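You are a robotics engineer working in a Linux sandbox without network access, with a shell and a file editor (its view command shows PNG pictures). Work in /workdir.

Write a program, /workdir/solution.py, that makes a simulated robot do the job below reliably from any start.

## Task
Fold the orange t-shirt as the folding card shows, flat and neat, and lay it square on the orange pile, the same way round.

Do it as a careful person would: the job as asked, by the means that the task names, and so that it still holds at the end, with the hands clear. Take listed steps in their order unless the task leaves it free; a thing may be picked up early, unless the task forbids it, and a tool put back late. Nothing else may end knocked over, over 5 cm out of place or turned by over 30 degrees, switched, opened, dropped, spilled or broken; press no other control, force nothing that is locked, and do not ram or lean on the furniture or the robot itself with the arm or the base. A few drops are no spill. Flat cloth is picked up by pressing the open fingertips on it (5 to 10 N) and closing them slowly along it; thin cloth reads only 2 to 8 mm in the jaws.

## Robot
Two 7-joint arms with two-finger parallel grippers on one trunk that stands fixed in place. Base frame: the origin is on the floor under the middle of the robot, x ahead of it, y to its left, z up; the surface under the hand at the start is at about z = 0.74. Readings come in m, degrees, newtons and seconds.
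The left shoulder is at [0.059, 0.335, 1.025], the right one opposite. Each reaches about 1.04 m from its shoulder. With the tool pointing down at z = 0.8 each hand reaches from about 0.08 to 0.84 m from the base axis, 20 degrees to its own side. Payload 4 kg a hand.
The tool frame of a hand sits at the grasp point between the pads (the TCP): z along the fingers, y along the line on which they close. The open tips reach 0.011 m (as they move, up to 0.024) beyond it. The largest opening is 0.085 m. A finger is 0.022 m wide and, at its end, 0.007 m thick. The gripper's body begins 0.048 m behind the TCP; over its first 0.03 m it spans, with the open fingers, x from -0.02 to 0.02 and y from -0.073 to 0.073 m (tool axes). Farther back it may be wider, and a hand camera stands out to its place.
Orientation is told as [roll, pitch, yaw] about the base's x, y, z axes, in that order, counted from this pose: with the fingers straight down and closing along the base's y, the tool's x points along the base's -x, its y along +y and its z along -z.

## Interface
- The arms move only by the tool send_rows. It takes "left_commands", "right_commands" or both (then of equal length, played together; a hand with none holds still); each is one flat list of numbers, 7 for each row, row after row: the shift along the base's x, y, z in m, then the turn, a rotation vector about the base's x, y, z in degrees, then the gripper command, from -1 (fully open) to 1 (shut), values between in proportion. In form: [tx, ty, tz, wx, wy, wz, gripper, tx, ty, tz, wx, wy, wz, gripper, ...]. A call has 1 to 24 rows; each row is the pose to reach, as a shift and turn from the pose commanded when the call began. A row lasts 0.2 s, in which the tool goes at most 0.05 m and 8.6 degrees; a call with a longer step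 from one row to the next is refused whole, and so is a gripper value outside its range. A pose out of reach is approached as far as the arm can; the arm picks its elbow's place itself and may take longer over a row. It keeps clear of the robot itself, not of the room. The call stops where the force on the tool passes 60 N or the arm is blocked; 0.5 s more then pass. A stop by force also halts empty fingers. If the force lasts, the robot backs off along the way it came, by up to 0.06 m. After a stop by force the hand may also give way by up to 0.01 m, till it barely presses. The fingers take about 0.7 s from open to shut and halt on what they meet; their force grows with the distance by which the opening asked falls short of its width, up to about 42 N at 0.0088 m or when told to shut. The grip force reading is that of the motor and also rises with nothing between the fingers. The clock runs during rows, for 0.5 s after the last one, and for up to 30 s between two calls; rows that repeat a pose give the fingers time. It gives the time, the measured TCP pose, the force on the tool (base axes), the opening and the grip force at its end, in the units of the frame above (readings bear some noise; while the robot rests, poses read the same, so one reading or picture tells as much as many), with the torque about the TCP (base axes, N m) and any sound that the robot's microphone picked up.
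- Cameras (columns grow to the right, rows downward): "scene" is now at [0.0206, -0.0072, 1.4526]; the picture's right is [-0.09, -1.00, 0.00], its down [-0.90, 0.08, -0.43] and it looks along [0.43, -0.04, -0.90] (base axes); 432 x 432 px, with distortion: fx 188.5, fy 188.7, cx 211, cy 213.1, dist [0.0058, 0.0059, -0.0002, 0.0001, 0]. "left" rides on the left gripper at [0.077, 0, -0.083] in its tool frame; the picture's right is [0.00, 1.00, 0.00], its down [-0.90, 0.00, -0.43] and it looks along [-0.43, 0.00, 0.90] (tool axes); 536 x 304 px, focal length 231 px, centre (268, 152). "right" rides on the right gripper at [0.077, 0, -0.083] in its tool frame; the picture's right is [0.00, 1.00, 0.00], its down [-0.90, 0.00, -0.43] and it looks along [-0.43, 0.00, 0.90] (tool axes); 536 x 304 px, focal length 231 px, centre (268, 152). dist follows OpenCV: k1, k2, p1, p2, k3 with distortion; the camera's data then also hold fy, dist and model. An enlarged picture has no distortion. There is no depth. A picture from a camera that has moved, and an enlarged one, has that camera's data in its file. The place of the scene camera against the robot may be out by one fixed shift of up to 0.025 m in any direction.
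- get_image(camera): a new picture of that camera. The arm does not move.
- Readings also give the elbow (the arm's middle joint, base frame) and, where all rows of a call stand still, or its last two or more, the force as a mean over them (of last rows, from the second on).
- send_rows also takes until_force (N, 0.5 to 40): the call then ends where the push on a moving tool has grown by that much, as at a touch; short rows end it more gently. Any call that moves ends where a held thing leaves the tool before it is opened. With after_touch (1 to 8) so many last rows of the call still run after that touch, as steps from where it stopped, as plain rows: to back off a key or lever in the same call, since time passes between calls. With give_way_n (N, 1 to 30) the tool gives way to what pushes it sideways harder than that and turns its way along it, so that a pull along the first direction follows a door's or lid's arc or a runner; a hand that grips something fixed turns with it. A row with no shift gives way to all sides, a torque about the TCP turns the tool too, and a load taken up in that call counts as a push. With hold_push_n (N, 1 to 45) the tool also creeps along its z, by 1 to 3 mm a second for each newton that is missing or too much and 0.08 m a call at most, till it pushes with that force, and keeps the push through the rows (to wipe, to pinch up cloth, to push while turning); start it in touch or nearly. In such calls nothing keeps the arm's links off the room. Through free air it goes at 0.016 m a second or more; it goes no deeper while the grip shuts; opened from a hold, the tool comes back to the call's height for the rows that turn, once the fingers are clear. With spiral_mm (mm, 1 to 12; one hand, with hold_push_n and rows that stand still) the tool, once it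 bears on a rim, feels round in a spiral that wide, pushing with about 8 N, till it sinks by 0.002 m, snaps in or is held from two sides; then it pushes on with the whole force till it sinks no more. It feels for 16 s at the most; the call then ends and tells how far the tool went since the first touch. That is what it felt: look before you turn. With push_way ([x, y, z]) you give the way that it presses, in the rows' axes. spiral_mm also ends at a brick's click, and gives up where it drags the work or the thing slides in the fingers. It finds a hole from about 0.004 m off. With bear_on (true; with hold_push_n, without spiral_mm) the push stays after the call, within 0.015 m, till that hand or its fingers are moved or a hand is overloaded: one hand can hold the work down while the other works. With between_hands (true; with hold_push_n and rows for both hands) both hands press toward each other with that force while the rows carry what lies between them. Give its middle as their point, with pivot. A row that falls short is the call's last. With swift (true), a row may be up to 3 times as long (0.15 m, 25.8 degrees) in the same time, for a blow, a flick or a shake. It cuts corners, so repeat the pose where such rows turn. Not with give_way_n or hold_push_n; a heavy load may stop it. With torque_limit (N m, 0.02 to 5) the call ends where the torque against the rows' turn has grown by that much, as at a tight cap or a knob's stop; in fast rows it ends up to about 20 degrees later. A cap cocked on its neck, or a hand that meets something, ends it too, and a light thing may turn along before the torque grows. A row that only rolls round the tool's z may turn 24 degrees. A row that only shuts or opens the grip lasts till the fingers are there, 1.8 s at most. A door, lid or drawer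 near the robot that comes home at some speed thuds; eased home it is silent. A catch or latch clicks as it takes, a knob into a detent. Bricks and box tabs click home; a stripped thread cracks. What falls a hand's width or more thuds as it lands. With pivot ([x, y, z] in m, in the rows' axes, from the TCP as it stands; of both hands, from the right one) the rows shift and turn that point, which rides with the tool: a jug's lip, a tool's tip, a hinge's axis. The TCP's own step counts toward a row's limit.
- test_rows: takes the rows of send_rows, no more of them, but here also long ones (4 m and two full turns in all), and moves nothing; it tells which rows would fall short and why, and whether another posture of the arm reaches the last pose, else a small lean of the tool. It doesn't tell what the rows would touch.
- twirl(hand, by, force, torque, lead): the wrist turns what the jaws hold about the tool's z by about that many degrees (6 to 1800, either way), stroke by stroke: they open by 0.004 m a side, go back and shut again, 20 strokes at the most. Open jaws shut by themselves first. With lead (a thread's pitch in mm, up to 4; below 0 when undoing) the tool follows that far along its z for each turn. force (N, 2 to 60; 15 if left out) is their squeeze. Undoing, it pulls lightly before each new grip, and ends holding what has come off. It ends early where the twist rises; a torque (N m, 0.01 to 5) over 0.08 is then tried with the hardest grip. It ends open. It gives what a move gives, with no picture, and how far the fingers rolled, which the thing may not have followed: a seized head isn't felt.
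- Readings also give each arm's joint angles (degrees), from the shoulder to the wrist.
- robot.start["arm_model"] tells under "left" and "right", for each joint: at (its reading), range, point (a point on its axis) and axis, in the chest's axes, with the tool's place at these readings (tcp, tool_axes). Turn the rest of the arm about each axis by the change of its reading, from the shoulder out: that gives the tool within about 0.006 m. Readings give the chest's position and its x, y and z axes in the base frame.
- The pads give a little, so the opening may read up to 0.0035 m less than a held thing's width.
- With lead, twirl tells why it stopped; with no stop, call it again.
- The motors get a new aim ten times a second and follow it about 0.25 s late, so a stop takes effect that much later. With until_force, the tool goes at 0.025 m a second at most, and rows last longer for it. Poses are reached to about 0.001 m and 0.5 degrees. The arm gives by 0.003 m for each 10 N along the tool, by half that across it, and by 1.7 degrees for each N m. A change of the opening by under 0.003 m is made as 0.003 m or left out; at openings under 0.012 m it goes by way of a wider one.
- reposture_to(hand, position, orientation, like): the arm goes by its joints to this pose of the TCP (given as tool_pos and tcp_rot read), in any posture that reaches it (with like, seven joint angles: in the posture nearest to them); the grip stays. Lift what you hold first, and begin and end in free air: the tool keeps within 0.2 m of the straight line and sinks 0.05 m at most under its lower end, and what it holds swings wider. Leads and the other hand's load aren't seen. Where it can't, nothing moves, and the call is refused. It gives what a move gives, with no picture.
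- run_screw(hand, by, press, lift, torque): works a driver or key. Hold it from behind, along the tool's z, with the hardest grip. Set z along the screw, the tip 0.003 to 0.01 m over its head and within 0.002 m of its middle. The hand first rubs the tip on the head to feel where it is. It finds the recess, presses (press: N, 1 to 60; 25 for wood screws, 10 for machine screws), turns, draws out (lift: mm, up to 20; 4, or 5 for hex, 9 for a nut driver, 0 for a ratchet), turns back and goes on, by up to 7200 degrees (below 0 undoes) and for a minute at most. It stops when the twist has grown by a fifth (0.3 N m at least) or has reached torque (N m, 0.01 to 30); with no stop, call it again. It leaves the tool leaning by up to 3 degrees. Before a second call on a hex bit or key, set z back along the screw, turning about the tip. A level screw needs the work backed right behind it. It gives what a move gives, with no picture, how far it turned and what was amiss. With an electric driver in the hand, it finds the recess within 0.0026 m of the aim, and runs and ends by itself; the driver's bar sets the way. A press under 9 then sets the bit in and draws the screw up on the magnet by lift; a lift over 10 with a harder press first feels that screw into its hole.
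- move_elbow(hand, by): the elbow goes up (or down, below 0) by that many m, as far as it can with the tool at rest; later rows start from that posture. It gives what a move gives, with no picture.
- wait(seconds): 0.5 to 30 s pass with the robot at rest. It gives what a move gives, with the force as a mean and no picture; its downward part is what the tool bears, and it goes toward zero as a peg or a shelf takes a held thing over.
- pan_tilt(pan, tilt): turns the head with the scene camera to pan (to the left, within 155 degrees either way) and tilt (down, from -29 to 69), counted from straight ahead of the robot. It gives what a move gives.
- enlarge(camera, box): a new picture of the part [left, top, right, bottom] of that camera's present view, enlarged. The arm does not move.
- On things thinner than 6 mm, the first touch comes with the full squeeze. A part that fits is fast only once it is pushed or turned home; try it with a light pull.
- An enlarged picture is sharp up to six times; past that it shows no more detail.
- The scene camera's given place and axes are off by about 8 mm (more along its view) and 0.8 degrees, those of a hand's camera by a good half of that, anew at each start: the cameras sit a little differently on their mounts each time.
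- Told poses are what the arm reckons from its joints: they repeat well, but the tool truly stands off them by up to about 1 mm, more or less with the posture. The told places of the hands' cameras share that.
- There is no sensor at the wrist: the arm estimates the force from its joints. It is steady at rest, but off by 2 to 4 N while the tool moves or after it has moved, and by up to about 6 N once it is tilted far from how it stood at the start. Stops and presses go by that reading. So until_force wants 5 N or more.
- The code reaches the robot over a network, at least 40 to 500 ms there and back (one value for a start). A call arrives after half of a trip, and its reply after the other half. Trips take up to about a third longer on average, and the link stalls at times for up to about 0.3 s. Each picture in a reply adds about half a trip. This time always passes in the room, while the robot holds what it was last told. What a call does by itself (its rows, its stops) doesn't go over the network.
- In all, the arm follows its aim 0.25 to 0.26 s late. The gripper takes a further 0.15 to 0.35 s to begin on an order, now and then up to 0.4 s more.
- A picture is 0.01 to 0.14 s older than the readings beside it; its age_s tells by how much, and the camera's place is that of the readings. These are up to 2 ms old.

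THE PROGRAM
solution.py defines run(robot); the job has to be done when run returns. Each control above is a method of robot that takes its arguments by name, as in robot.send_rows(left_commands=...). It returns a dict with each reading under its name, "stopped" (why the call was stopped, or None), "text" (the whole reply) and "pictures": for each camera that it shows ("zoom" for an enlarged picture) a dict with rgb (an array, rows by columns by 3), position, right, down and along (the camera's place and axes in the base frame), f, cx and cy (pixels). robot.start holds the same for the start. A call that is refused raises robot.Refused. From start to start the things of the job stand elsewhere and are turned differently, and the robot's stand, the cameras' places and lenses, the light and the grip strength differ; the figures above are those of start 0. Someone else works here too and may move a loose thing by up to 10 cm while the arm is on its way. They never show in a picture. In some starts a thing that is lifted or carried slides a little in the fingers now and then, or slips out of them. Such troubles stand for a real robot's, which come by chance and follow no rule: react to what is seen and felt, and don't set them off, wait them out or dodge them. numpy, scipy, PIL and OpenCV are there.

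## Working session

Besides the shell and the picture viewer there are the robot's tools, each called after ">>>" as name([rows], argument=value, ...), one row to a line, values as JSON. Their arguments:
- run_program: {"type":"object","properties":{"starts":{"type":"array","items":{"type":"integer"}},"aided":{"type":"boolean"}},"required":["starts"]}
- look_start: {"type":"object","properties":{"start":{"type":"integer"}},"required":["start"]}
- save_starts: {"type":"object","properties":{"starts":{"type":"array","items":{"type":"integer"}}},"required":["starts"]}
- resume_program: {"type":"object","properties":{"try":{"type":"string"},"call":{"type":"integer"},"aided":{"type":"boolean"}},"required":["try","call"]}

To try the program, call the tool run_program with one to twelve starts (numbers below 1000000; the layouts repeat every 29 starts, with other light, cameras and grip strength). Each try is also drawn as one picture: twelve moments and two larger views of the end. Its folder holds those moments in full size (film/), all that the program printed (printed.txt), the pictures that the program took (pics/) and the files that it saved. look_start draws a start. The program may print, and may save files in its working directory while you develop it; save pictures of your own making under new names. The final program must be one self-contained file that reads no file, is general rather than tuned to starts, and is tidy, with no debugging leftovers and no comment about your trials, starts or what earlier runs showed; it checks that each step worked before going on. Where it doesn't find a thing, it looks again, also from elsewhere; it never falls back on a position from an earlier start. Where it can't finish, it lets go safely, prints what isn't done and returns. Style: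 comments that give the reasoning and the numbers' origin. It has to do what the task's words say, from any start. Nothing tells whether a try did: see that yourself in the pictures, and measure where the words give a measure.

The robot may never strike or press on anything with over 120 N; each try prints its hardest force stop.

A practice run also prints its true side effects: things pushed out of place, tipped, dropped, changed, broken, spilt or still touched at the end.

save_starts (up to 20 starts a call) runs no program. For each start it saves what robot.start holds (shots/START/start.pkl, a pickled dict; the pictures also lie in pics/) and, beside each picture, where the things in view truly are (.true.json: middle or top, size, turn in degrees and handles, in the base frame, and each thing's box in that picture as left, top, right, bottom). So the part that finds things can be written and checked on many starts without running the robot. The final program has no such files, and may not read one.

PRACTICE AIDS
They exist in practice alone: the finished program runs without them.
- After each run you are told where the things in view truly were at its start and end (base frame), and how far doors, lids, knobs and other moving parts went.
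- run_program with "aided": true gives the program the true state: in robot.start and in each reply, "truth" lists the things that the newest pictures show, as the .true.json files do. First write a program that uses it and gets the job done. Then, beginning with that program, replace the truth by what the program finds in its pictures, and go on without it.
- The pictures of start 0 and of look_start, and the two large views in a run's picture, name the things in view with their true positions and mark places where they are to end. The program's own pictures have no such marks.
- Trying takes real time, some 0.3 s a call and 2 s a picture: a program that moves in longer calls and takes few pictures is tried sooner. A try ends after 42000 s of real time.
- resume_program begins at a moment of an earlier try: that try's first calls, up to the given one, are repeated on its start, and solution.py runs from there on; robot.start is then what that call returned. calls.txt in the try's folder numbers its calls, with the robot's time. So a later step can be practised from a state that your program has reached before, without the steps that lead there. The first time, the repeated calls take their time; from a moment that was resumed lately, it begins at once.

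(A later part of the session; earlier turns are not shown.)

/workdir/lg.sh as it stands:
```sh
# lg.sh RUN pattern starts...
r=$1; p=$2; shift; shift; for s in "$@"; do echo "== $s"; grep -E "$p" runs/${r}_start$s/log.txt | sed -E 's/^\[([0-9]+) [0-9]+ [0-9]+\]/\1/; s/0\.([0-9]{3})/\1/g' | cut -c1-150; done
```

>>> run_program(starts=[1,51,37,29,32,34,42,45,47,50,54,56], aided=true)

```text
start 1: the program ran to its end; ended at 179 s after 94 calls; force stops 0; side effects: none; picture: runs/013_start1/film.png
truly, at the start (base frame, m): orange t-shirt middle [0.46, -0.145, 0.742], its own corners (two of the hem, then the upper outer ends) [[0.211, -0.007, 0.742], [0.25, -0.338, 0.742], [0.604, -0.382, 0.743], [0.545, 0.119, 0.743]], the middle of its top edge [0.662, -0.121, 0.742], 100% lying open; folding card middle [0.793, 0.041, 0.873], turned -90.0 degrees; folded orange t-shirt middle [0.509, 0.36, 0.771], turned -90.0 degrees; folded orange t-shirt middle [0.519, 0.363, 0.75], turned -92.0 degrees
truly, at the end (base frame, m): orange t-shirt middle [0.492, 0.366, 0.796], its own corners (two of the hem, then the upper outer ends) [[0.563, 0.394, 0.805], [0.575, 0.311, 0.789], [0.539, 0.413, 0.798], [0.523, 0.323, 0.795]], the middle of its top edge [0.592, 0.388, 0.783], 27% lying open; folded orange t-shirt middle [0.509, 0.36, 0.771], turned -90.0 degrees; folded orange t-shirt middle [0.519, 0.363, 0.75], turned -92.0 degrees; folding card middle [0.793, 0.041, 0.873], turned -90.0 degrees
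The shirt is folded and lies on its pile.

start 51: the program ran to its end; ended at 194 s after 101 calls; force stops 0; side effects: none; picture: runs/013_start51/film.png
truly, at the start (base frame, m): orange t-shirt middle [0.544, -0.092, 0.742], its own corners (two of the hem, then the upper outer ends) [[0.304, 0.062, 0.742], [0.322, -0.271, 0.742], [0.672, -0.337, 0.742], [0.645, 0.167, 0.743]], the middle of its top edge [0.747, -0.08, 0.742], 100% lying open; folded orange t-shirt middle [0.451, 0.25, 0.771], turned -88.0 degrees; folded orange t-shirt middle [0.461, 0.255, 0.75], turned -90.0 degrees
truly, at the end (base frame, m): orange t-shirt middle [0.428, 0.252, 0.794], its own corners (two of the hem, then the upper outer ends) [[0.503, 0.314, 0.794], [0.513, 0.197, 0.787], [0.476, 0.301, 0.794], [0.462, 0.232, 0.79]], the middle of its top edge [0.539, 0.269, 0.783], 28% lying open; folded orange t-shirt middle [0.447, 0.25, 0.771], turned -88.0 degrees; folded orange t-shirt middle [0.457, 0.255, 0.75], turned -90.0 degrees
The shirt is folded and lies on its pile.

start 37: the program ran to its end; ended at 45 s after 29 calls; force stops 0; side effects: none; picture: runs/013_start37/film.png
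truly, at the start (base frame, m): orange t-shirt middle [0.523, -0.084, 0.742], its own corners (two of the hem, then the upper outer ends) [[0.282, 0.068, 0.742], [0.302, -0.264, 0.742], [0.653, -0.329, 0.743], [0.623, 0.174, 0.743]], the middle of its top edge [0.726, -0.072, 0.742], 100% lying open; folded orange t-shirt middle [0.495, 0.34, 0.771], turned -81.0 degrees; folded orange t-shirt middle [0.506, 0.351, 0.75], turned -84.0 degrees; folding card middle [0.847, 0.048, 0.873], turned -93.0 degrees
truly, at the end (base frame, m): orange t-shirt middle [0.482, -0.056, 0.744], its own corners (two of the hem, then the upper outer ends) [[0.71, 0.106, 0.742], [0.707, -0.22, 0.742], [0.366, -0.301, 0.749], [0.383, 0.173, 0.741]], the middle of its top edge [0.34, -0.059, 0.767], 95% lying open; folded orange t-shirt middle [0.495, 0.34, 0.771], turned -81.0 degrees; folded orange t-shirt middle [0.506, 0.351, 0.75], turned -84.0 degrees
Not done: turn the shirt face down, fold sides and sleeves in, fold the hem to the collar, turn it over onto the pile (the collar lies folded over).

start 29: the program ran to its end; ended at 57 s after 30 calls; force stops 0; side effects: none; picture: runs/013_start29/film.png
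truly, at the start (base frame, m): orange t-shirt middle [0.521, 0.037, 0.742], its own corners (two of the hem, then the upper outer ends) [[0.282, 0.193, 0.742], [0.298, -0.14, 0.742], [0.648, -0.209, 0.743], [0.623, 0.294, 0.742]], the middle of its top edge [0.724, 0.047, 0.742], 100% lying open; folded orange t-shirt middle [0.463, 0.46, 0.771], turned -121.0 degrees; folded orange t-shirt middle [0.471, 0.463, 0.75], turned -123.0 degrees; folding card middle [0.845, 0.199, 0.873], turned -87.0 degrees
truly, at the end (base frame, m): orange t-shirt middle [0.484, -0.009, 0.744], its own corners (two of the hem, then the upper outer ends) [[0.702, 0.161, 0.742], [0.708, -0.165, 0.742], [0.382, -0.252, 0.746], [0.374, 0.226, 0.744]], the middle of its top edge [0.398, -0.017, 0.746], 89% lying open; folded orange t-shirt middle [0.463, 0.46, 0.771], turned -121.0 degrees; folded orange t-shirt middle [0.471, 0.463, 0.75], turned -123.0 degrees; folding card middle [0.845, 0.199, 0.873], turned -87.0 degrees
Not done: turn the shirt face down, fold sides and sleeves in, fold the hem to the collar, turn it over onto the pile (the collar lies folded over).

start 32: the program ran to its end; ended at 182 s after 93 calls; force stops 0; side effects: none; picture: runs/013_start32/film.png
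truly, at the start (base frame, m): orange t-shirt middle [0.45, -0.003, 0.742], its own corners (two of the hem, then the upper outer ends) [[0.216, 0.16, 0.742], [0.222, -0.173, 0.742], [0.569, -0.253, 0.743], [0.56, 0.252, 0.743]], the middle of its top edge [0.653, 0.001, 0.742], 100% lying open; folding card middle [0.792, 0.228, 0.873], turned -86.0 degrees; folded orange t-shirt middle [0.368, 0.358, 0.771], turned -98.0 degrees; folded orange t-shirt middle [0.378, 0.354, 0.75], turned -100.0 degrees
truly, at the end (base frame, m): orange t-shirt middle [0.359, 0.36, 0.796], its own corners (two of the hem, then the upper outer ends) [[0.457, 0.41, 0.786], [0.434, 0.305, 0.789], [0.414, 0.39, 0.796], [0.397, 0.339, 0.791]], the middle of its top edge [0.466, 0.336, 0.783], 28% lying open; folded orange t-shirt middle [0.368, 0.358, 0.771], turned -98.0 degrees; folded orange t-shirt middle [0.378, 0.354, 0.75], turned -100.0 degrees; folding card middle [0.792, 0.228, 0.873], turned -86.0 degrees
The shirt is folded and lies on its pile.

start 34: the program ran to its end; ended at 177 s after 92 calls; force stops 0; side effects: none; picture: runs/013_start34/film.png
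truly, at the start (base frame, m): orange t-shirt middle [0.476, -0.012, 0.742], its own corners (two of the hem, then the upper outer ends) [[0.235, 0.14, 0.742], [0.255, -0.192, 0.742], [0.605, -0.258, 0.743], [0.576, 0.246, 0.743]], the middle of its top edge [0.679, -0.001, 0.742], 100% lying open; folded orange t-shirt middle [0.432, 0.456, 0.771], turned -100.0 degrees; folded orange t-shirt middle [0.442, 0.454, 0.75], turned -103.0 degrees; folding card middle [0.811, 0.218, 0.873], turned -90.0 degrees
truly, at the end (base frame, m): orange t-shirt middle [0.413, 0.46, 0.794], its own corners (two of the hem, then the upper outer ends) [[0.515, 0.506, 0.795], [0.49, 0.408, 0.789], [0.469, 0.492, 0.787], [0.449, 0.425, 0.794]], the middle of its top edge [0.518, 0.431, 0.783], 28% lying open; folded orange t-shirt middle [0.43, 0.457, 0.771], turned -100.0 degrees; folded orange t-shirt middle [0.44, 0.454, 0.75], turned -103.0 degrees; folding card middle [0.811, 0.218, 0.873], turned -90.0 degrees
The shirt is folded and lies on its pile.

start 42: the program ran to its end; ended at 183 s after 94 calls; force stops 0; side effects: none; picture: runs/013_start42/film.png
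truly, at the start (base frame, m): orange t-shirt middle [0.548, 0.077, 0.742], its own corners (two of the hem, then the upper outer ends) [[0.306, 0.229, 0.742], [0.328, -0.104, 0.742], [0.679, -0.167, 0.743], [0.646, 0.337, 0.743]], the middle of its top edge [0.751, 0.09, 0.742], 100% lying open; folded orange t-shirt middle [0.553, 0.465, 0.771], turned -68.0 degrees; folded orange t-shirt middle [0.561, 0.472, 0.75], turned -71.0 degrees
truly, at the end (base frame, m): orange t-shirt middle [0.538, 0.465, 0.793], its own corners (two of the hem, then the upper outer ends) [[0.582, 0.601, 0.779], [0.643, 0.441, 0.787], [0.553, 0.529, 0.79], [0.597, 0.453, 0.798]], the middle of its top edge [0.637, 0.508, 0.783], 30% lying open; folded orange t-shirt middle [0.55, 0.463, 0.771], turned -68.0 degrees; folded orange t-shirt middle [0.558, 0.471, 0.75], turned -70.0 degrees; folding card middle [0.908, 0.231, 0.873], turned -89.0 degrees
The shirt is folded and lies on its pile.

start 45: the program ran to its end; ended at 191 s after 94 calls; force stops 0; side effects: none; picture: runs/013_start45/film.png
truly, at the start (base frame, m): orange t-shirt middle [0.507, 0.052, 0.742], its own corners (two of the hem, then the upper outer ends) [[0.27, 0.211, 0.742], [0.281, -0.121, 0.742], [0.63, -0.196, 0.743], [0.614, 0.308, 0.743]], the middle of its top edge [0.71, 0.059, 0.742], 100% lying open; folded orange t-shirt middle [0.529, 0.531, 0.771], turned -75.0 degrees; folded orange t-shirt middle [0.539, 0.543, 0.75], turned -77.0 degrees; folding card middle [0.845, 0.225, 0.873], turned -92.0 degrees
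truly, at the end (base frame, m): orange t-shirt middle [0.523, 0.525, 0.793], its own corners (two of the hem, then the upper outer ends) [[0.596, 0.602, 0.791], [0.625, 0.504, 0.787], [0.567, 0.568, 0.791], [0.581, 0.513, 0.793]], the middle of its top edge [0.631, 0.549, 0.783], 30% lying open; folded orange t-shirt middle [0.529, 0.531, 0.771], turned -75.0 degrees; folded orange t-shirt middle [0.539, 0.543, 0.75], turned -77.0 degrees; folding card middle [0.845, 0.225, 0.873], turned -92.0 degrees
The shirt is folded and lies on its pile.

start 47: the program ran to its end; ended at 53 s after 30 calls; force stops 0; side effects: none; picture: runs/013_start47/film.png
truly, at the start (base frame, m): orange t-shirt middle [0.479, -0.015, 0.742], its own corners (two of the hem, then the upper outer ends) [[0.24, 0.141, 0.742], [0.255, -0.191, 0.742], [0.605, -0.261, 0.743], [0.582, 0.243, 0.743]], the middle of its top edge [0.682, -0.005, 0.742], 100% lying open; folded orange t-shirt middle [0.461, 0.437, 0.771], turned -79.0 degrees; folding card middle [0.78, 0.261, 0.873], turned -90.0 degrees; folded orange t-shirt middle [0.472, 0.449, 0.75], turned -82.0 degrees
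truly, at the end (base frame, m): orange t-shirt middle [0.436, 0.003, 0.744], its own corners (two of the hem, then the upper outer ends) [[0.662, 0.165, 0.742], [0.655, -0.163, 0.744], [0.318, -0.24, 0.749], [0.342, 0.225, 0.741]], the middle of its top edge [0.3, 0.0, 0.769], 93% lying open; folded orange t-shirt middle [0.461, 0.437, 0.771], turned -79.0 degrees; folded orange t-shirt middle [0.472, 0.449, 0.75], turned -82.0 degrees; folding card middle [0.78, 0.261, 0.873], turned -90.0 degrees
Not done: turn the shirt face down, fold sides and sleeves in, fold the hem to the collar, turn it over onto the pile (the collar lies folded over).

start 50: the program ran to its end; ended at 173 s after 90 calls; force stops 0; side effects: none; picture: runs/013_start50/film.png
truly, at the start (base frame, m): orange t-shirt middle [0.513, 0.041, 0.742], its own corners (two of the hem, then the upper outer ends) [[0.275, 0.198, 0.742], [0.289, -0.135, 0.742], [0.639, -0.206, 0.743], [0.615, 0.298, 0.742]], the middle of its top edge [0.716, 0.05, 0.742], 100% lying open; folded orange t-shirt middle [0.495, 0.409, 0.771], turned -97.0 degrees; folded orange t-shirt middle [0.505, 0.406, 0.75], turned -99.0 degrees; folding card middle [0.853, 0.253, 0.873], turned -89.0 degrees
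truly, at the end (base frame, m): orange t-shirt middle [0.477, 0.408, 0.795], its own corners (two of the hem, then the upper outer ends) [[0.561, 0.44, 0.79], [0.55, 0.359, 0.785], [0.524, 0.459, 0.793], [0.497, 0.372, 0.806]], the middle of its top edge [0.589, 0.39, 0.783], 27% lying open; folded orange t-shirt middle [0.495, 0.409, 0.771], turned -97.0 degrees; folded orange t-shirt middle [0.505, 0.406, 0.75], turned -99.0 degrees; folding card middle [0.853, 0.253, 0.873], turned -89.0 degrees
The shirt is folded and lies on its pile.

start 54: the program ran to its end; ended at 192 s after 92 calls; force stops 0; side effects: none; picture: runs/013_start54/film.png
truly, at the start (base frame, m): orange t-shirt middle [0.511, 0.02, 0.742], its own corners (two of the hem, then the upper outer ends) [[0.274, 0.178, 0.742], [0.285, -0.155, 0.742], [0.633, -0.228, 0.743], [0.617, 0.275, 0.743]], the middle of its top edge [0.714, 0.026, 0.742], 100% lying open; folded orange t-shirt middle [0.403, 0.428, 0.771], turned -88.0 degrees; folded orange t-shirt middle [0.413, 0.432, 0.75], turned -91.0 degrees; folding card middle [0.827, 0.306, 0.873], turned -90.0 degrees
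truly, at the end (base frame, m): orange t-shirt middle [0.386, 0.429, 0.796], its own corners (two of the hem, then the upper outer ends) [[0.464, 0.481, 0.796], [0.474, 0.375, 0.795], [0.429, 0.448, 0.791], [0.422, 0.414, 0.799]], the middle of its top edge [0.493, 0.43, 0.783], 27% lying open; folded orange t-shirt middle [0.403, 0.428, 0.771], turned -88.0 degrees; folded orange t-shirt middle [0.413, 0.432, 0.75], turned -91.0 degrees; folding card middle [0.827, 0.306, 0.873], turned -90.0 degrees
The shirt is folded and lies on its pile.

start 56: the program ran to its end; ended at 177 s after 92 calls; force stops 0; side effects: none; picture: runs/013_start56/film.png
truly, at the start (base frame, m): orange t-shirt middle [0.514, -0.027, 0.742], its own corners (two of the hem, then the upper outer ends) [[0.278, 0.134, 0.742], [0.287, -0.199, 0.742], [0.636, -0.276, 0.743], [0.622, 0.229, 0.743]], the middle of its top edge [0.717, -0.021, 0.742], 100% lying open; folded orange t-shirt middle [0.52, 0.449, 0.771], turned -89.0 degrees; folded orange t-shirt middle [0.53, 0.453, 0.75], turned -91.0 degrees; folding card middle [0.84, 0.212, 0.873], turned -91.0 degrees
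truly, at the end (base frame, m): orange t-shirt middle [0.504, 0.453, 0.796], its own corners (two of the hem, then the upper outer ends) [[0.615, 0.542, 0.787], [0.597, 0.416, 0.793], [0.547, 0.496, 0.796], [0.519, 0.429, 0.801]], the middle of its top edge [0.608, 0.457, 0.784], 28% lying open; folded orange t-shirt middle [0.52, 0.449, 0.771], turned -89.0 degrees; folded orange t-shirt middle [0.53, 0.453, 0.75], turned -91.0 degrees; folding card middle [0.84, 0.212, 0.873], turned -91.0 degrees
The shirt is folded and lies on its pile.
```

```bash
cd /workdir; bash lg.sh 013 'flipped|strip|packet|result|done|LOST|MOVED|TROUBLE' 1 51 37 29 32 34 42 45 47 50 54 56; python3 pick.py 013 1,51,37,29,32,34,42,45,47,50,54,56 flipped:0:zoom:-1 4 0.9 v/b.png; python3 fin.py 013 1,51,32,34,42,45,50,54,56 5 -2
```

```text
== 1
29 flipped 664 -028 183.4 fit 4.4 15.5 24.8 area 148.3 top 762
56 strip 155 163 170 168 165 222 218 223 183.9 tips 223 -061 216 044 top 768
73 packet 170 220 099 108 182.1 top 779
92 result -121 -101 107 106 print -044 017 -328
92 done 816 neck 083 028 001 corners -113 090 -105 -079 090 -071 085 104
== 51
29 flipped 742 -140 180.5 fit 5.1 8.4 25.8 area 150.0 top 760
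65 strip 179 182 180 174 174 218 212 228 180.6 tips 227 -061 227 045 top 767
81 packet 182 225 110 106 179.5 top 777
99 result -125 -109 103 103 print -048 005 -1.4
99 done 820 neck 089 016 001 corners -114 091 -111 -083 088 -084 080 102
== 37
28 flipped 712 -054 179.8 fit 4.6 33.1 63.3 area 141.7 top 772
28 TROUBLE the collar lies folded over
== 29
29 flipped 710 002 181.2 fit 7.4 67.5 88.6 area 131.0 top 783
29 TROUBLE the collar lies folded over
== 32
28 flipped 658 -045 178.6 fit 6.0 10.2 32.2 area 148.9 top 765
55 strip 175 179 177 175 170 214 215 223 179.6 tips 222 -052 217 050 top 769
72 packet 177 223 104 108 179.6 top 780
91 result -118 -104 113 100 print -036 -006 -1.3
91 done 818 neck 100 -008 001 corners -113 -078 086 -098 098 090 -097 094
== 34
29 flipped 674 -001 177.1 fit 4.4 11.3 28.9 area 149.6 top 761
56 strip 171 175 179 181 179 217 222 220 178.2 tips 219 -045 215 057 top 769
72 packet 183 219 101 107 178.1 top 783
90 result -123 -106 105 100 print -044 -009 -523
90 done 815 neck 089 -010 001 corners -117 -084 077 -098 079 099 -113 089
== 42
29 flipped 757 008 181.2 fit 5.8 13.8 20.5 area 147.9 top 763
56 strip 173 177 175 170 163 210 209 222 180.6 tips 218 -050 221 050 top 773
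73 packet 191 219 104 102 183.1 top 788
92 result -119 -101 111 116 print -042 -000 3.6
92 done 814 neck 094 008 001 corners -114 086 -110 -085 100 -070 078 115
== 45
30 flipped 714 -002 178.9 fit 4.9 9.2 29.4 area 149.5 top 761
56 strip 178 181 181 178 173 213 214 221 179.9 tips 221 -051 220 051 top 769
73 packet 182 222 106 105 181.2 top 778
92 result -113 -113 114 101 print -035 -007 -592
92 done 814 neck 103 -009 001 corners -107 088 -110 -089 094 -108 092 101
== 47
29 flipped 664 004 179.2 fit 4.9 36.2 65.6 area 139.7 top 776
29 TROUBLE the collar lies folded over
== 50
29 flipped 715 002 180.0 fit 6.5 11.0 27.0 area 147.3 top 761
54 strip 154 166 168 166 160 221 220 224 180.3 tips 223 -049 215 048 top 770
71 packet 168 226 106 107 180.8 top 779
88 result -123 -099 112 092 print -041 -006 -576
88 done 817 neck 096 -007 001 corners -114 -081 090 -085 097 081 -117 078
== 54
29 flipped 706 -003 179.4 fit 4.6 17.4 33.2 area 148.0 top 772
55 strip 165 171 172 172 170 221 218 227 180.1 tips 226 -054 227 052 top 782
72 packet 173 222 108 110 180.7 top 776
90 result -122 -097 105 102 print -053 001 725
90 done 819 neck 090 -001 001 corners -117 081 -116 -077 088 -090 090 088
== 56
29 flipped 711 -006 178.6 fit 3.5 7.3 31.1 area 151.6 top 760
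55 strip 170 175 174 172 167 217 214 228 180.2 tips 227 -058 224 048 top 767
72 packet 176 226 109 112 180.2 top 774
90 result -121 -094 105 109 print -053 005 2.5
90 done 817 neck 088 006 002 corners -108 086 -115 -076 085 -086 087 108
```

View /workdir/v/b.png

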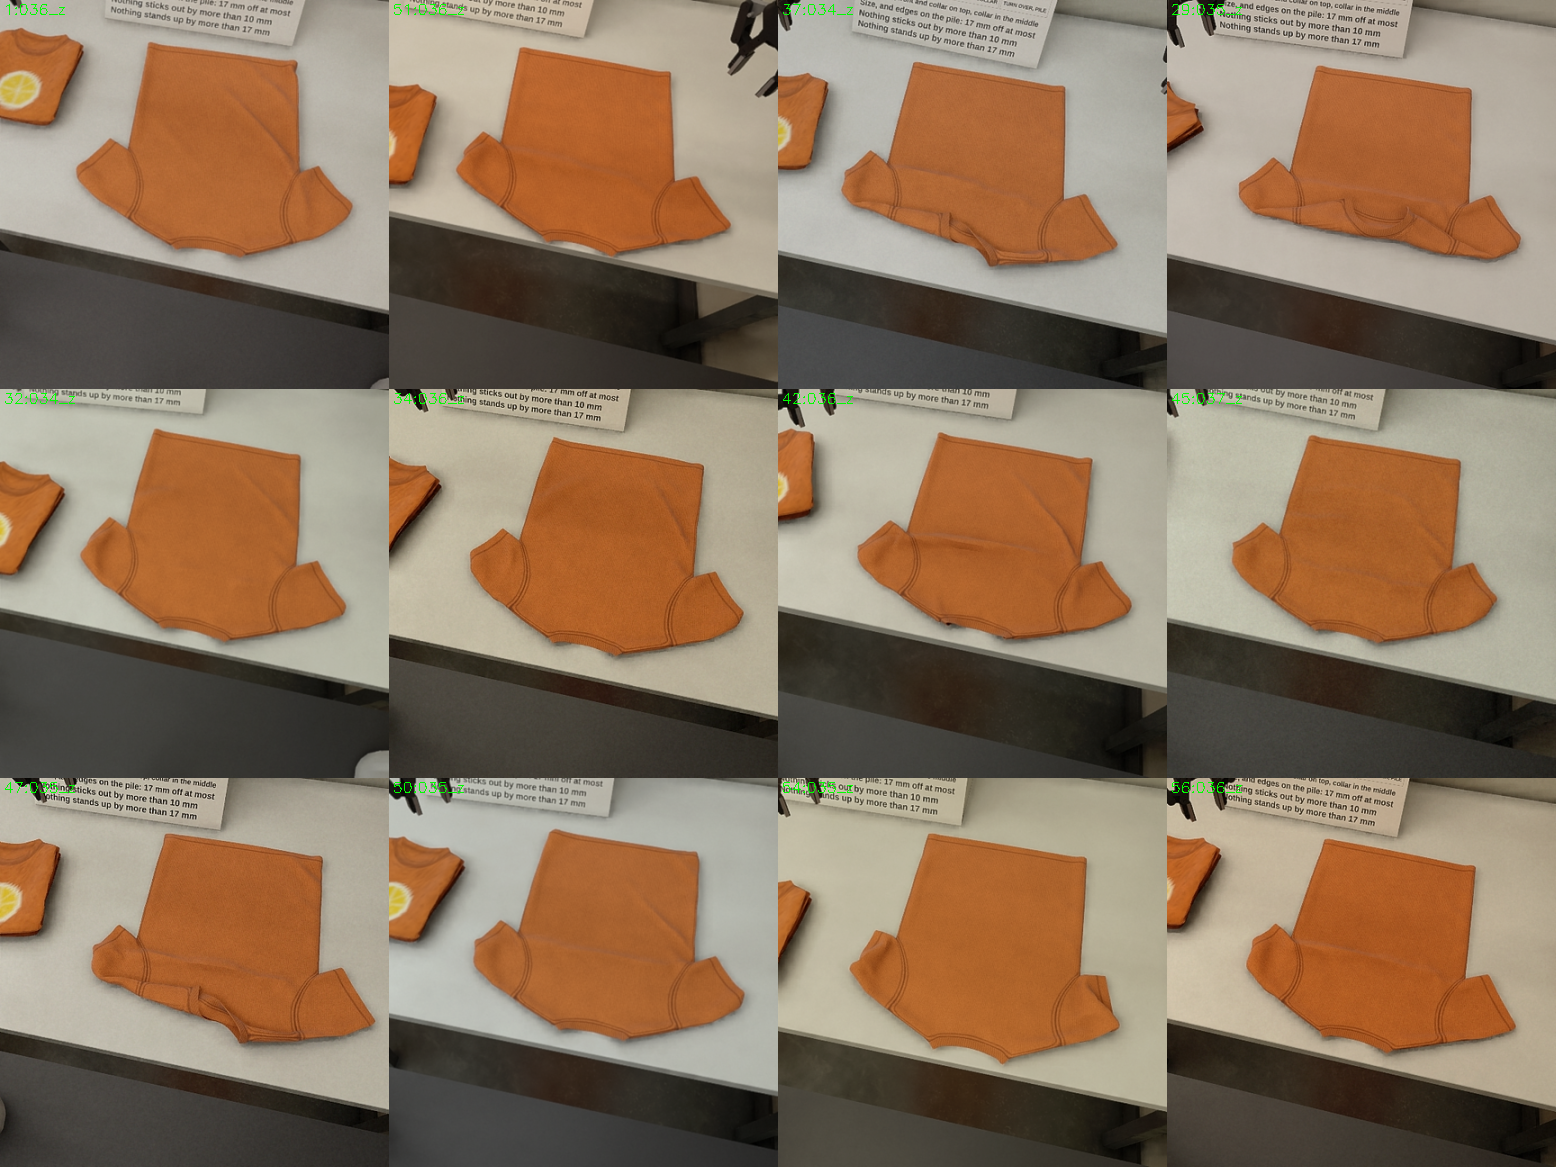

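View /workdir/v/a.png

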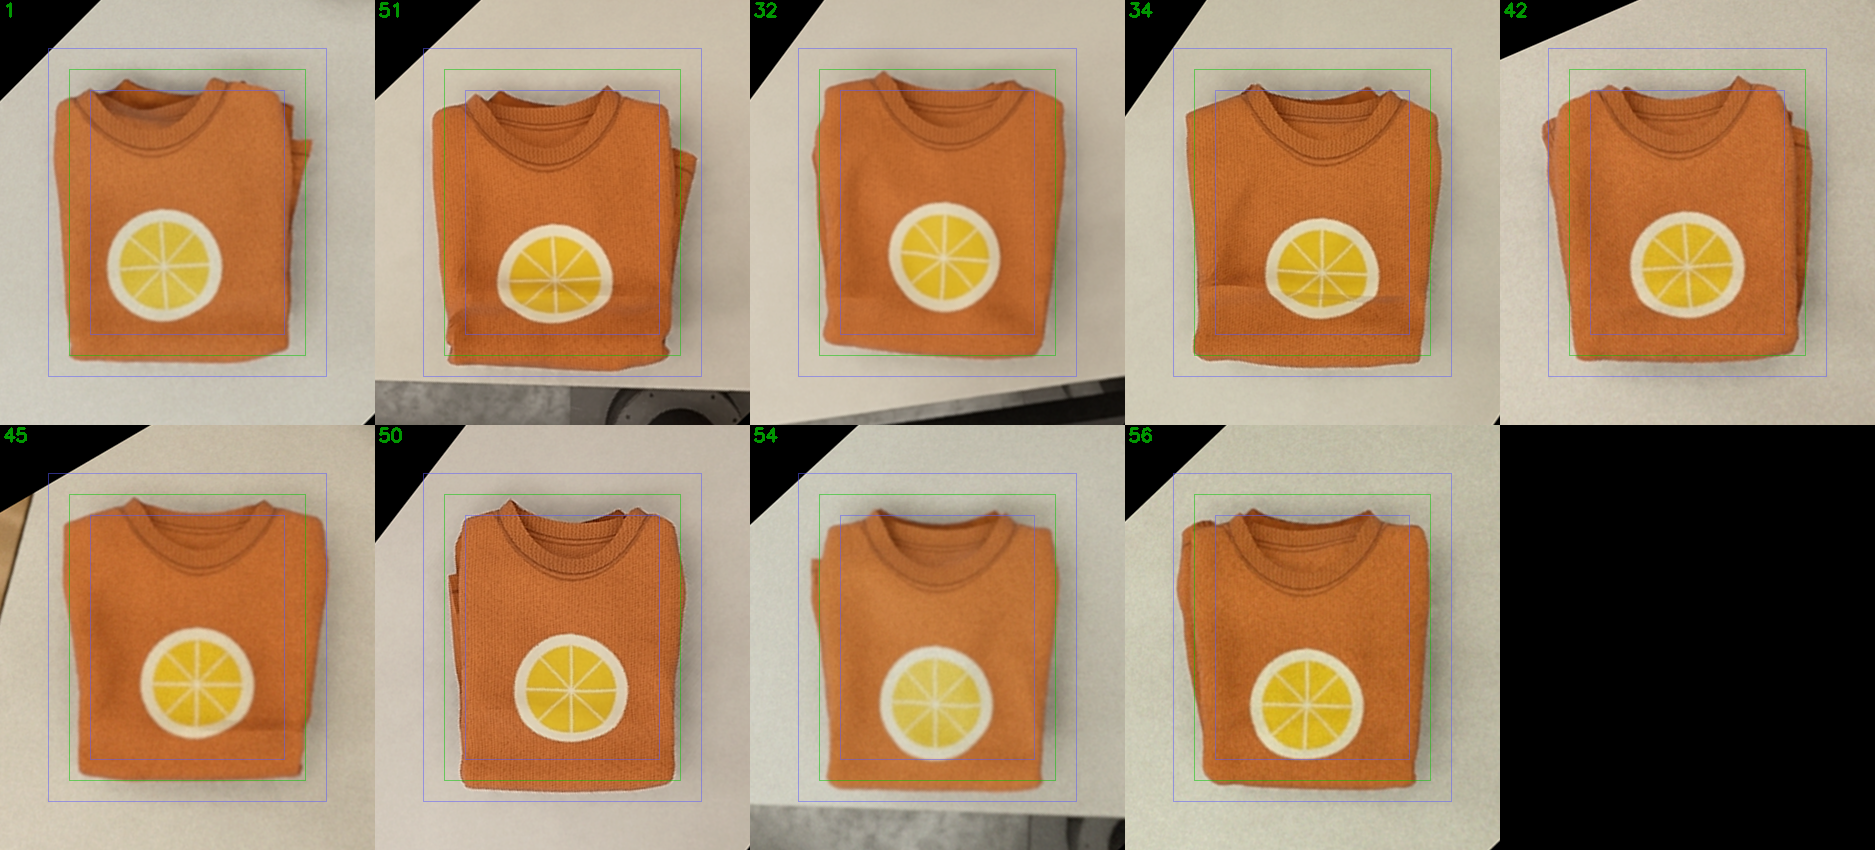

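```bash
cd /workdir && python3 pick.py 013 1,51,45,50,54 strip:0:zoom:-1,packet:0:zoom:-1,lifted:0:zoom:0,hang:0:zoom:0,done:0:zoom:0 5 0.85; bash lg.sh 013 'pinch|over|hem|lifted|laid' 1 51 45 50 54 | cut -d' ' -f2- | tr '\n' ';'
```

```text
1;pinch 3.6 2.3;pinch 3.6 3.2;over 3.6 3.2;pinch 3.6 2.3;over 3.6 2.3;pinch 6.3 3.2;hem 3.6 3.2;pinch 7.6 7.1;lifted 7.1 6.1;laid 7.1 5.3;51;pinch 3.0 3.4;pinch 6.1 2.3;over 5.7 2.3;pinch 7.2 2.7;pinch 2.3 2.7;over 2.3 2.3;pinch 6.1 5.3;hem 2.7 5.3;pinch 4.6 4.6;lifted 4.2 4.6;laid 4.2 4.2;45;pinch 1.7 2.0;pinch 5.9 2.0;over 3.1 2.0;pinch 2.5 4.8;over 2.5 4.8;pinch 3.1 5.6;hem 3.1 3.1;pinch 5.9 5.9;lifted 4.8 5.6;laid 3.9 4.8;50;pinch 3.2 2.2;pinch 2.9 4.0;over 2.9 3.2;pinch 2.5 2.5;over 2.5 2.5;pinch 4.3 3.2;hem 4.0 3.2;pinch 6.1 6.1;lifted 5.0 5.8;laid 5.0 5.8;54;pinch 4.0 3.6;pinch 7.6 3.2;over 4.0 3.2;pinch 2.9 6.5;over 2.3 4.0;pinch 6.8 7.2;hem 3.6 3.2;pinch 7.2 6.8;lifted 6.5 5.9;laid 5.9 5.9;
```

View /workdir/v/a.png

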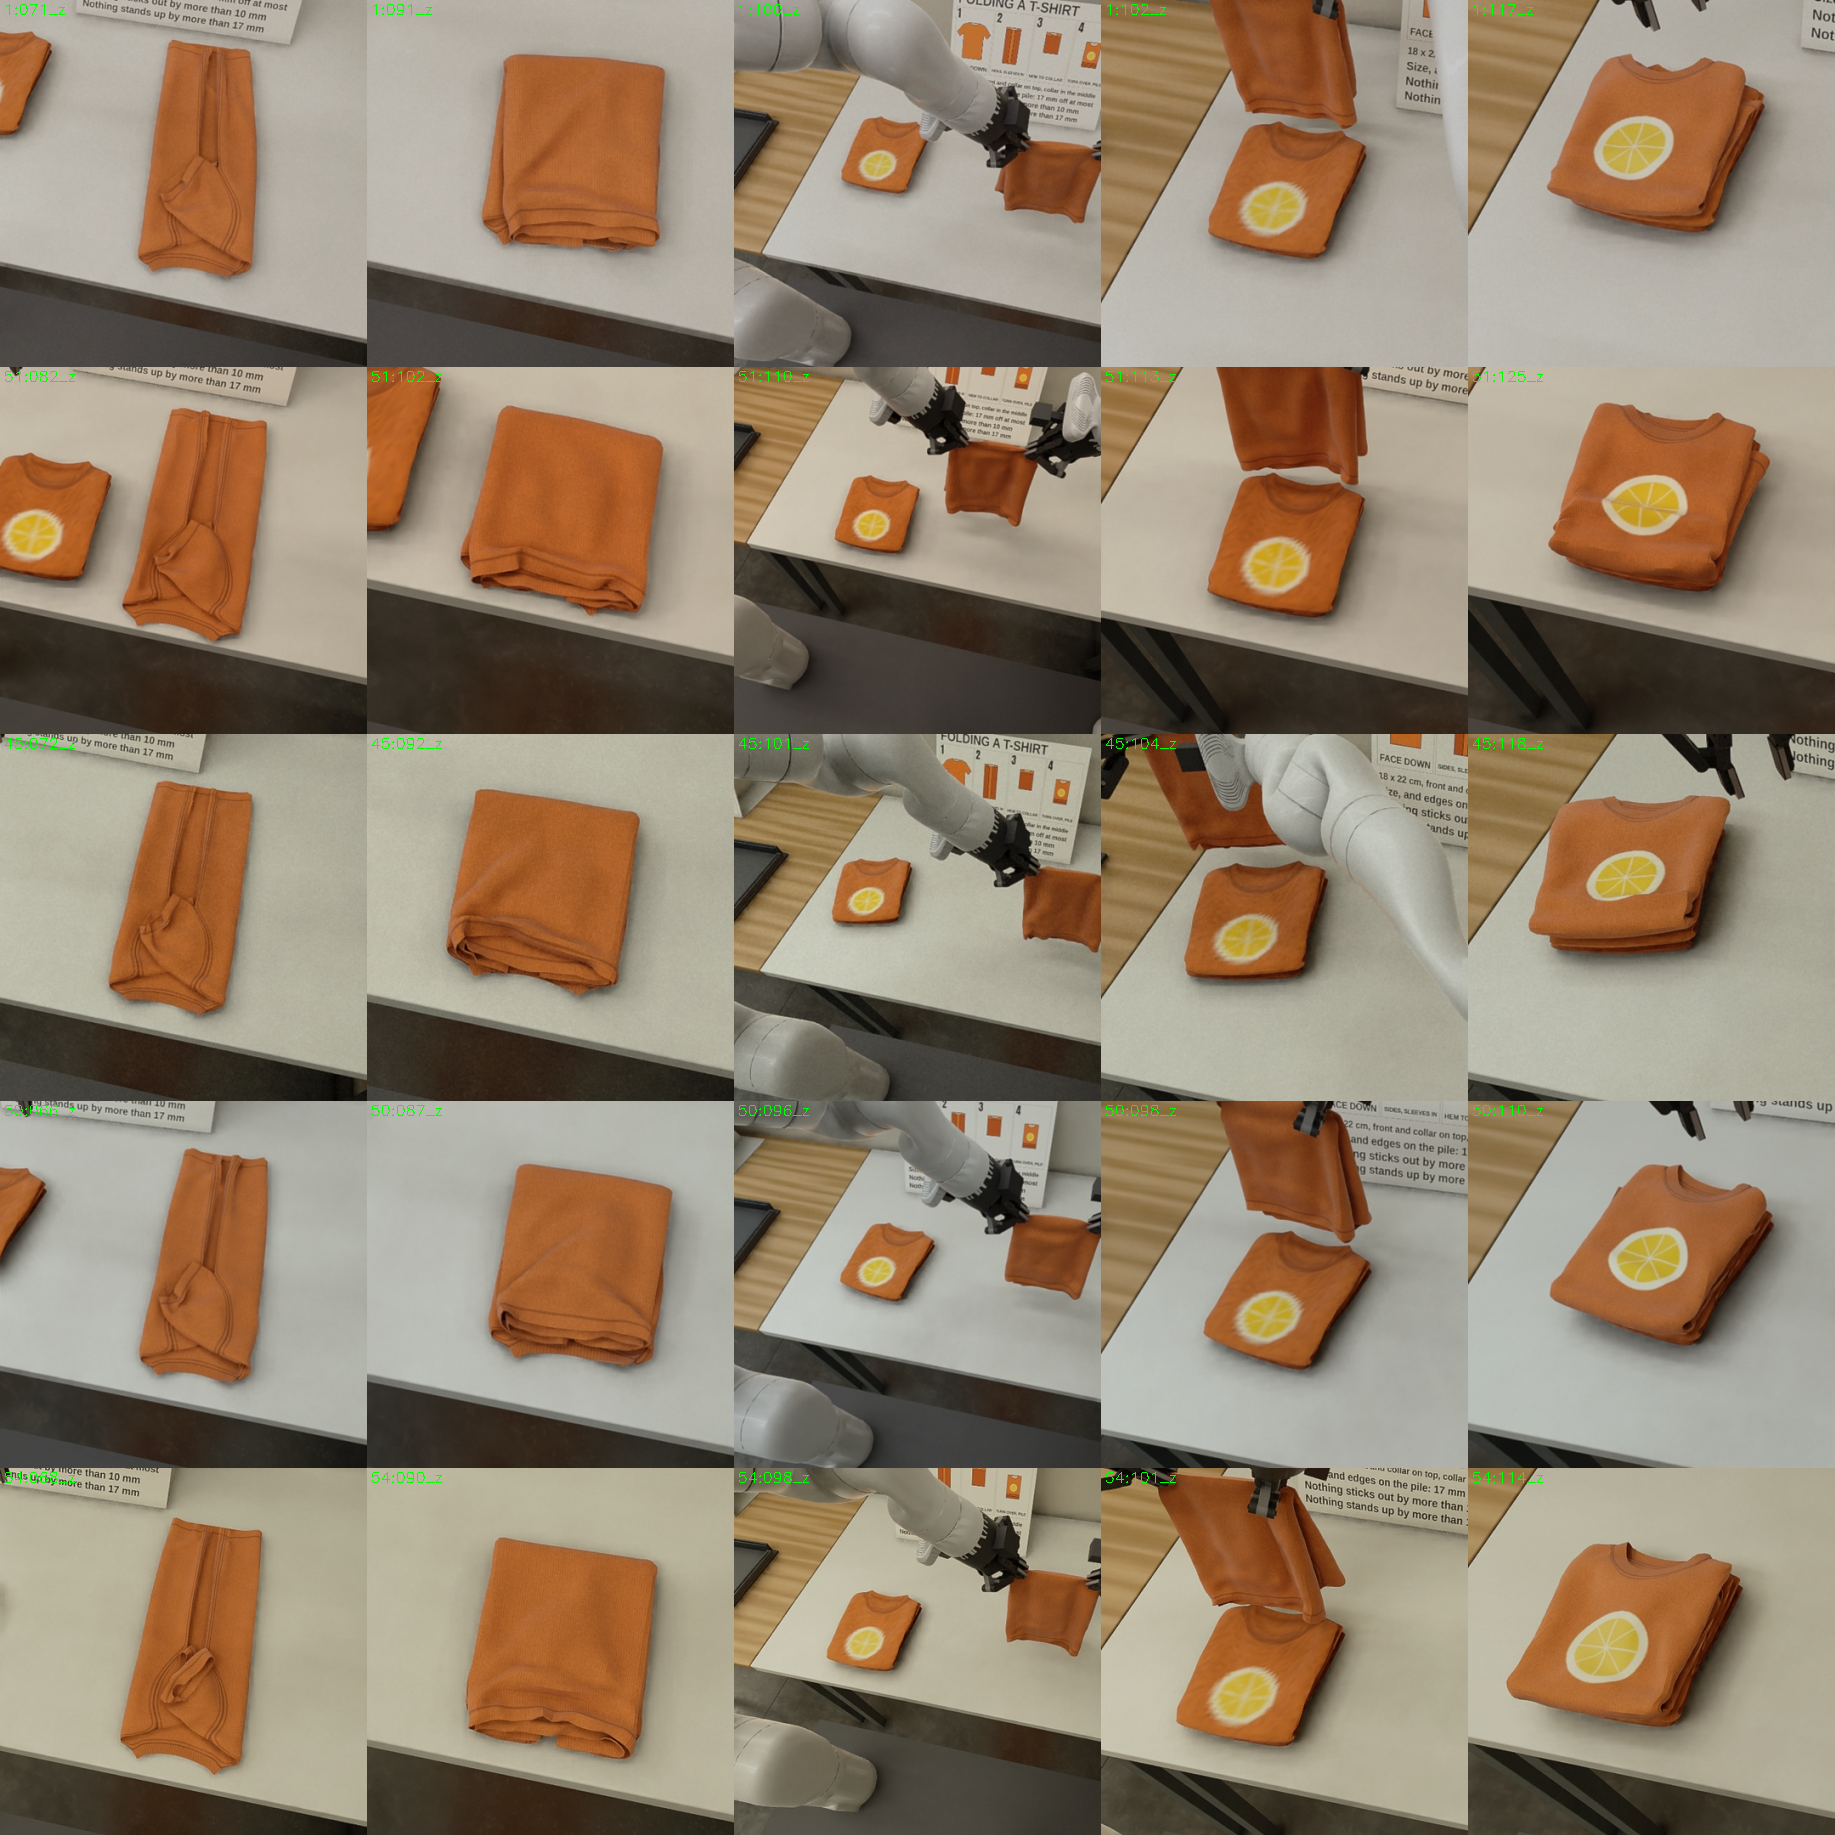

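```bash
cd /workdir && python3 pick.py 013 1,51,45,50,42,32 over:0:zoom:0,over:1:zoom:0 4 0.85; bash lg.sh 013 ' side ' 1 51 45 50 42 32 34 54 56
```

```text
== 1
30 side 664 -028 183.6 at 018 -167 326 -250 folds 150 151 149 233 165
43 side 668 -008 181.7 at 022 165 320 258 folds 068 068 067 063 061
== 51
30 side 741 -140 180.4 at 022 -162 334 -231 folds 163 162 162 247 166
53 side 744 008 178.0 at 024 166 337 257 folds 092 090 088 080 081
== 45
31 side 712 -001 179.7 at 024 -164 320 -233 folds 165 165 163 234 164
44 side 715 008 178.8 at 023 165 314 249 folds 088 089 087 084 081
== 50
30 side 714 -003 178.8 at 027 -164 333 -229 folds 154 155 155 238 154
42 side 718 017 179.1 at 028 168 328 257 folds 071 078 078 076 075
== 42
30 side 759 008 181.3 at 020 -159 323 -242 folds 165 160 154 237 176
43 side 761 016 178.0 at 019 167 319 262 folds 083 085 080 074 070
== 32
29 side 656 -048 177.3 at 024 -162 339 -220 folds 161 165 167 252 158
43 side 660 -035 178.4 at 025 166 330 256 folds 086 086 085 083 083
== 34
30 side 674 000 177.1 at 021 -159 319 -229 folds 166 166 166 246 162
44 side 681 010 177.6 at 022 167 324 255 folds 085 087 088 090 093
== 54
30 side 706 -003 179.4 at 022 -163 336 -223 folds 163 164 163 219 161
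43 side 711 011 179.9 at 022 166 346 230 folds 077 082 083 082 082
== 56
30 side 711 -006 178.6 at 024 -162 336 -225 folds 165 165 165 249 168
43 side 717 004 178.7 at 023 166 340 256 folds 081 083 083 082 079
```

View /workdir/v/a.png

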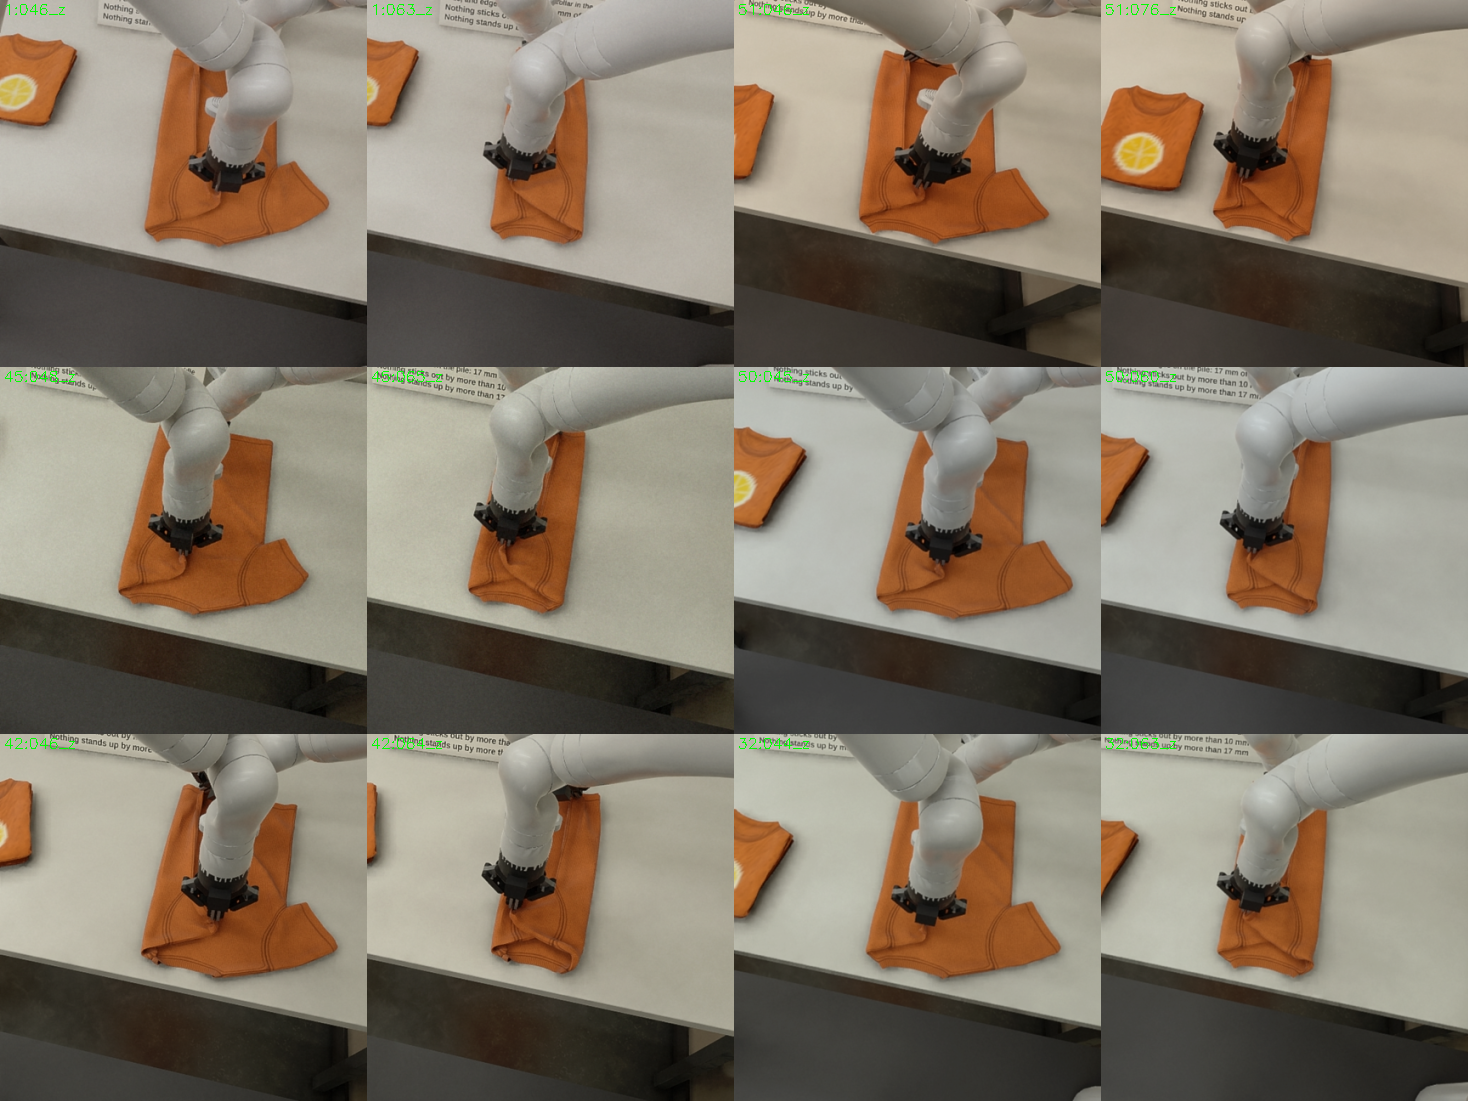

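```bash
cd /workdir && for r in 004 005 006 007 008 009 010 011; do f=$(ls -d runs/${r}_start* | head -1); echo $r $(grep -o "def [a-z_]*" $f/solution.py | grep -i -E "brush|collar|flap|sweep|smooth|open" | tr '\n' ' '); done; grep -n -A28 -E "def (brush|sweep|open_collar|smooth)" sol_010.py | head -60; grep -l -i -E "brush|sweep|flap" runs/*/log.txt
```

```text
004
005
006 def opening
007 def opening
008 def opening
009 def opening def open_collar def sweep
010 def opening
011 def opening
```

```bash
cd /workdir && grep -n -A30 "def open_collar" runs/009_start0/solution.py; grep -i -E "collar|sweep|flat" runs/009_*/log.txt | head; tail -8 runs/009_start0/solution.py | cut -c1-400
```

```text
464:    def open_collar(self):
465-        rig = self.rig
466-        for attempt in range(3):
467-            patch = self.look()
468-            shirt = fit_shirt(patch, self.yaw)
469-            along, across = shirt_outline(-0.11, 0.11)
470-            missing = patch.outside(shirt.at(along, across))[along > 0.3].max()
471-            everywhere = np.abs(patch.outside(shirt.at(*shirt_outline())))
472-            note("flipped", shirt.origin[:2], shirt.yaw, "collar", missing * 1000, "rest", np.percentile(everywhere, [50, 90, 100]) * 1000)
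473-            if missing < 0.008 or attempt == 2:
474-                return
475-
476-            def sweep(along, up):
477-                return {hand: Pose(shirt.at(along, -SIDE[hand] * 0.06, up),
478-                                   closing_along(shirt.along, -90 * SIDE[hand]), 0) for hand in HANDS}
479-
480-            start = LENGTH - 2 * missing - 0.04
481-            rig.move(sweep(start, 0.06), sweep(start, 0.015), sweep(start + 0.01, 0.0055))
482-            rig.move(sweep(LENGTH + 0.01, 0.0055), sweep(LENGTH + 0.015, 0.03), step=0.02)
483-
484-    def fold_in(self, side, along, grip, fold, kept):
485-        rig = self.rig
486-        hand = "left" if side < 0 else "right"
487-
488-        def find():
489-            patch = self.look()
490-            shirt = fit_shirt(patch, self.yaw, *kept)
491-            edge = patch.reach(shirt.at(along), side * shirt.across)
492-            note("edge", edge, shirt.origin[:2], shirt.yaw)
493-            return {hand: self.bite(hand, shirt.at(along, side * edge), -side * shirt.across, grip, 180, -20 * (along < 0.1))}, (shirt, edge)
494-
runs/009_start0/log.txt:[28 52 818] flipped 0.728 -0.001 180.6 collar 7.1 rest 4.9 20.0 36.4
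runs/009_start12/log.txt:[28 55 761] flipped 0.668 0.003 180.4 collar 98.8 rest 6.8 77.9 98.8
runs/009_start16/log.txt:[28 55 752] flipped 0.713 -0.006 179.1 collar 6.3 rest 4.2 7.8 34.1
runs/009_start18/log.txt:[28 54 876] flipped 0.674 -0.004 179.7 collar 108.4 rest 3.5 86.3 108.4
runs/009_start18/log.txt:[34 70 1194] flipped 0.441 -0.000 180.4 collar 37.2 rest 5.9 52.6 82.8
runs/009_start20/log.txt:[28 64 943] flipped 0.648 0.002 180.4 collar 92.8 rest 6.6 70.6 92.8
runs/009_start22/log.txt:[28 66 955] flipped 0.741 -0.140 181.4 collar 103.2 rest 6.5 81.0 103.2
runs/009_start26/log.txt:[28 63 960] flipped 0.669 0.000 180.6 collar 6.1 rest 3.1 7.2 25.6
runs/009_start3/log.txt:[28 53 889] flipped 0.649 -0.052 179.3 collar 84.8 rest 8.3 65.3 84.8
runs/009_start3/log.txt:[34 67 1039] flipped 0.472 -0.124 162.9 collar 87.1 rest 9.7 85.1 94.5
        note('TROUBLE',str(e)); print(e); job.rig.zoom(np.array([0.5,0.1,0]),0.45)
E1=dict(corner_grip=Grip(0.020,0.026,3,0.002),cuff_grip=Grip(0.023,0.031,2,0.002),hem_grip=Grip(0.024,0.032,5,0.004))
E2=dict(corner_grip=Grip(0.027,0.021,0,0.002),cuff_grip=Grip(0.032,0.022,0,0.002),hem_grip=Grip(0.032,0.026,0,0.004))
E3=dict(corner_grip=Grip(0.022,0.025,4,0.002),cuff_grip=Grip(0.026,0.028,4,0.002),hem_grip=Grip(0.027,0.031,7,0.004))
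VARIANTS={0:dict(E1,flip_lat=0.18),3:dict(E2,flip_lat=0.195),5:dict(E3,flip_lat=0.21),
 9:dict(E1,flip_lat=0.195,lean=28),12:dict(E2,flip_lat=0.21,lean=28),16:dict(E3,flip_lat=0.18,lean=28),
 18:dict(E1,flip_lat=0.225),20:dict(E2,flip_lat=0.185,flip_slack=0.02),22:dict(E3,flip_lat=0.20,flip_slack=0.02),
 26:dict(E3,flip_lat=0.188,lean=28)}
```

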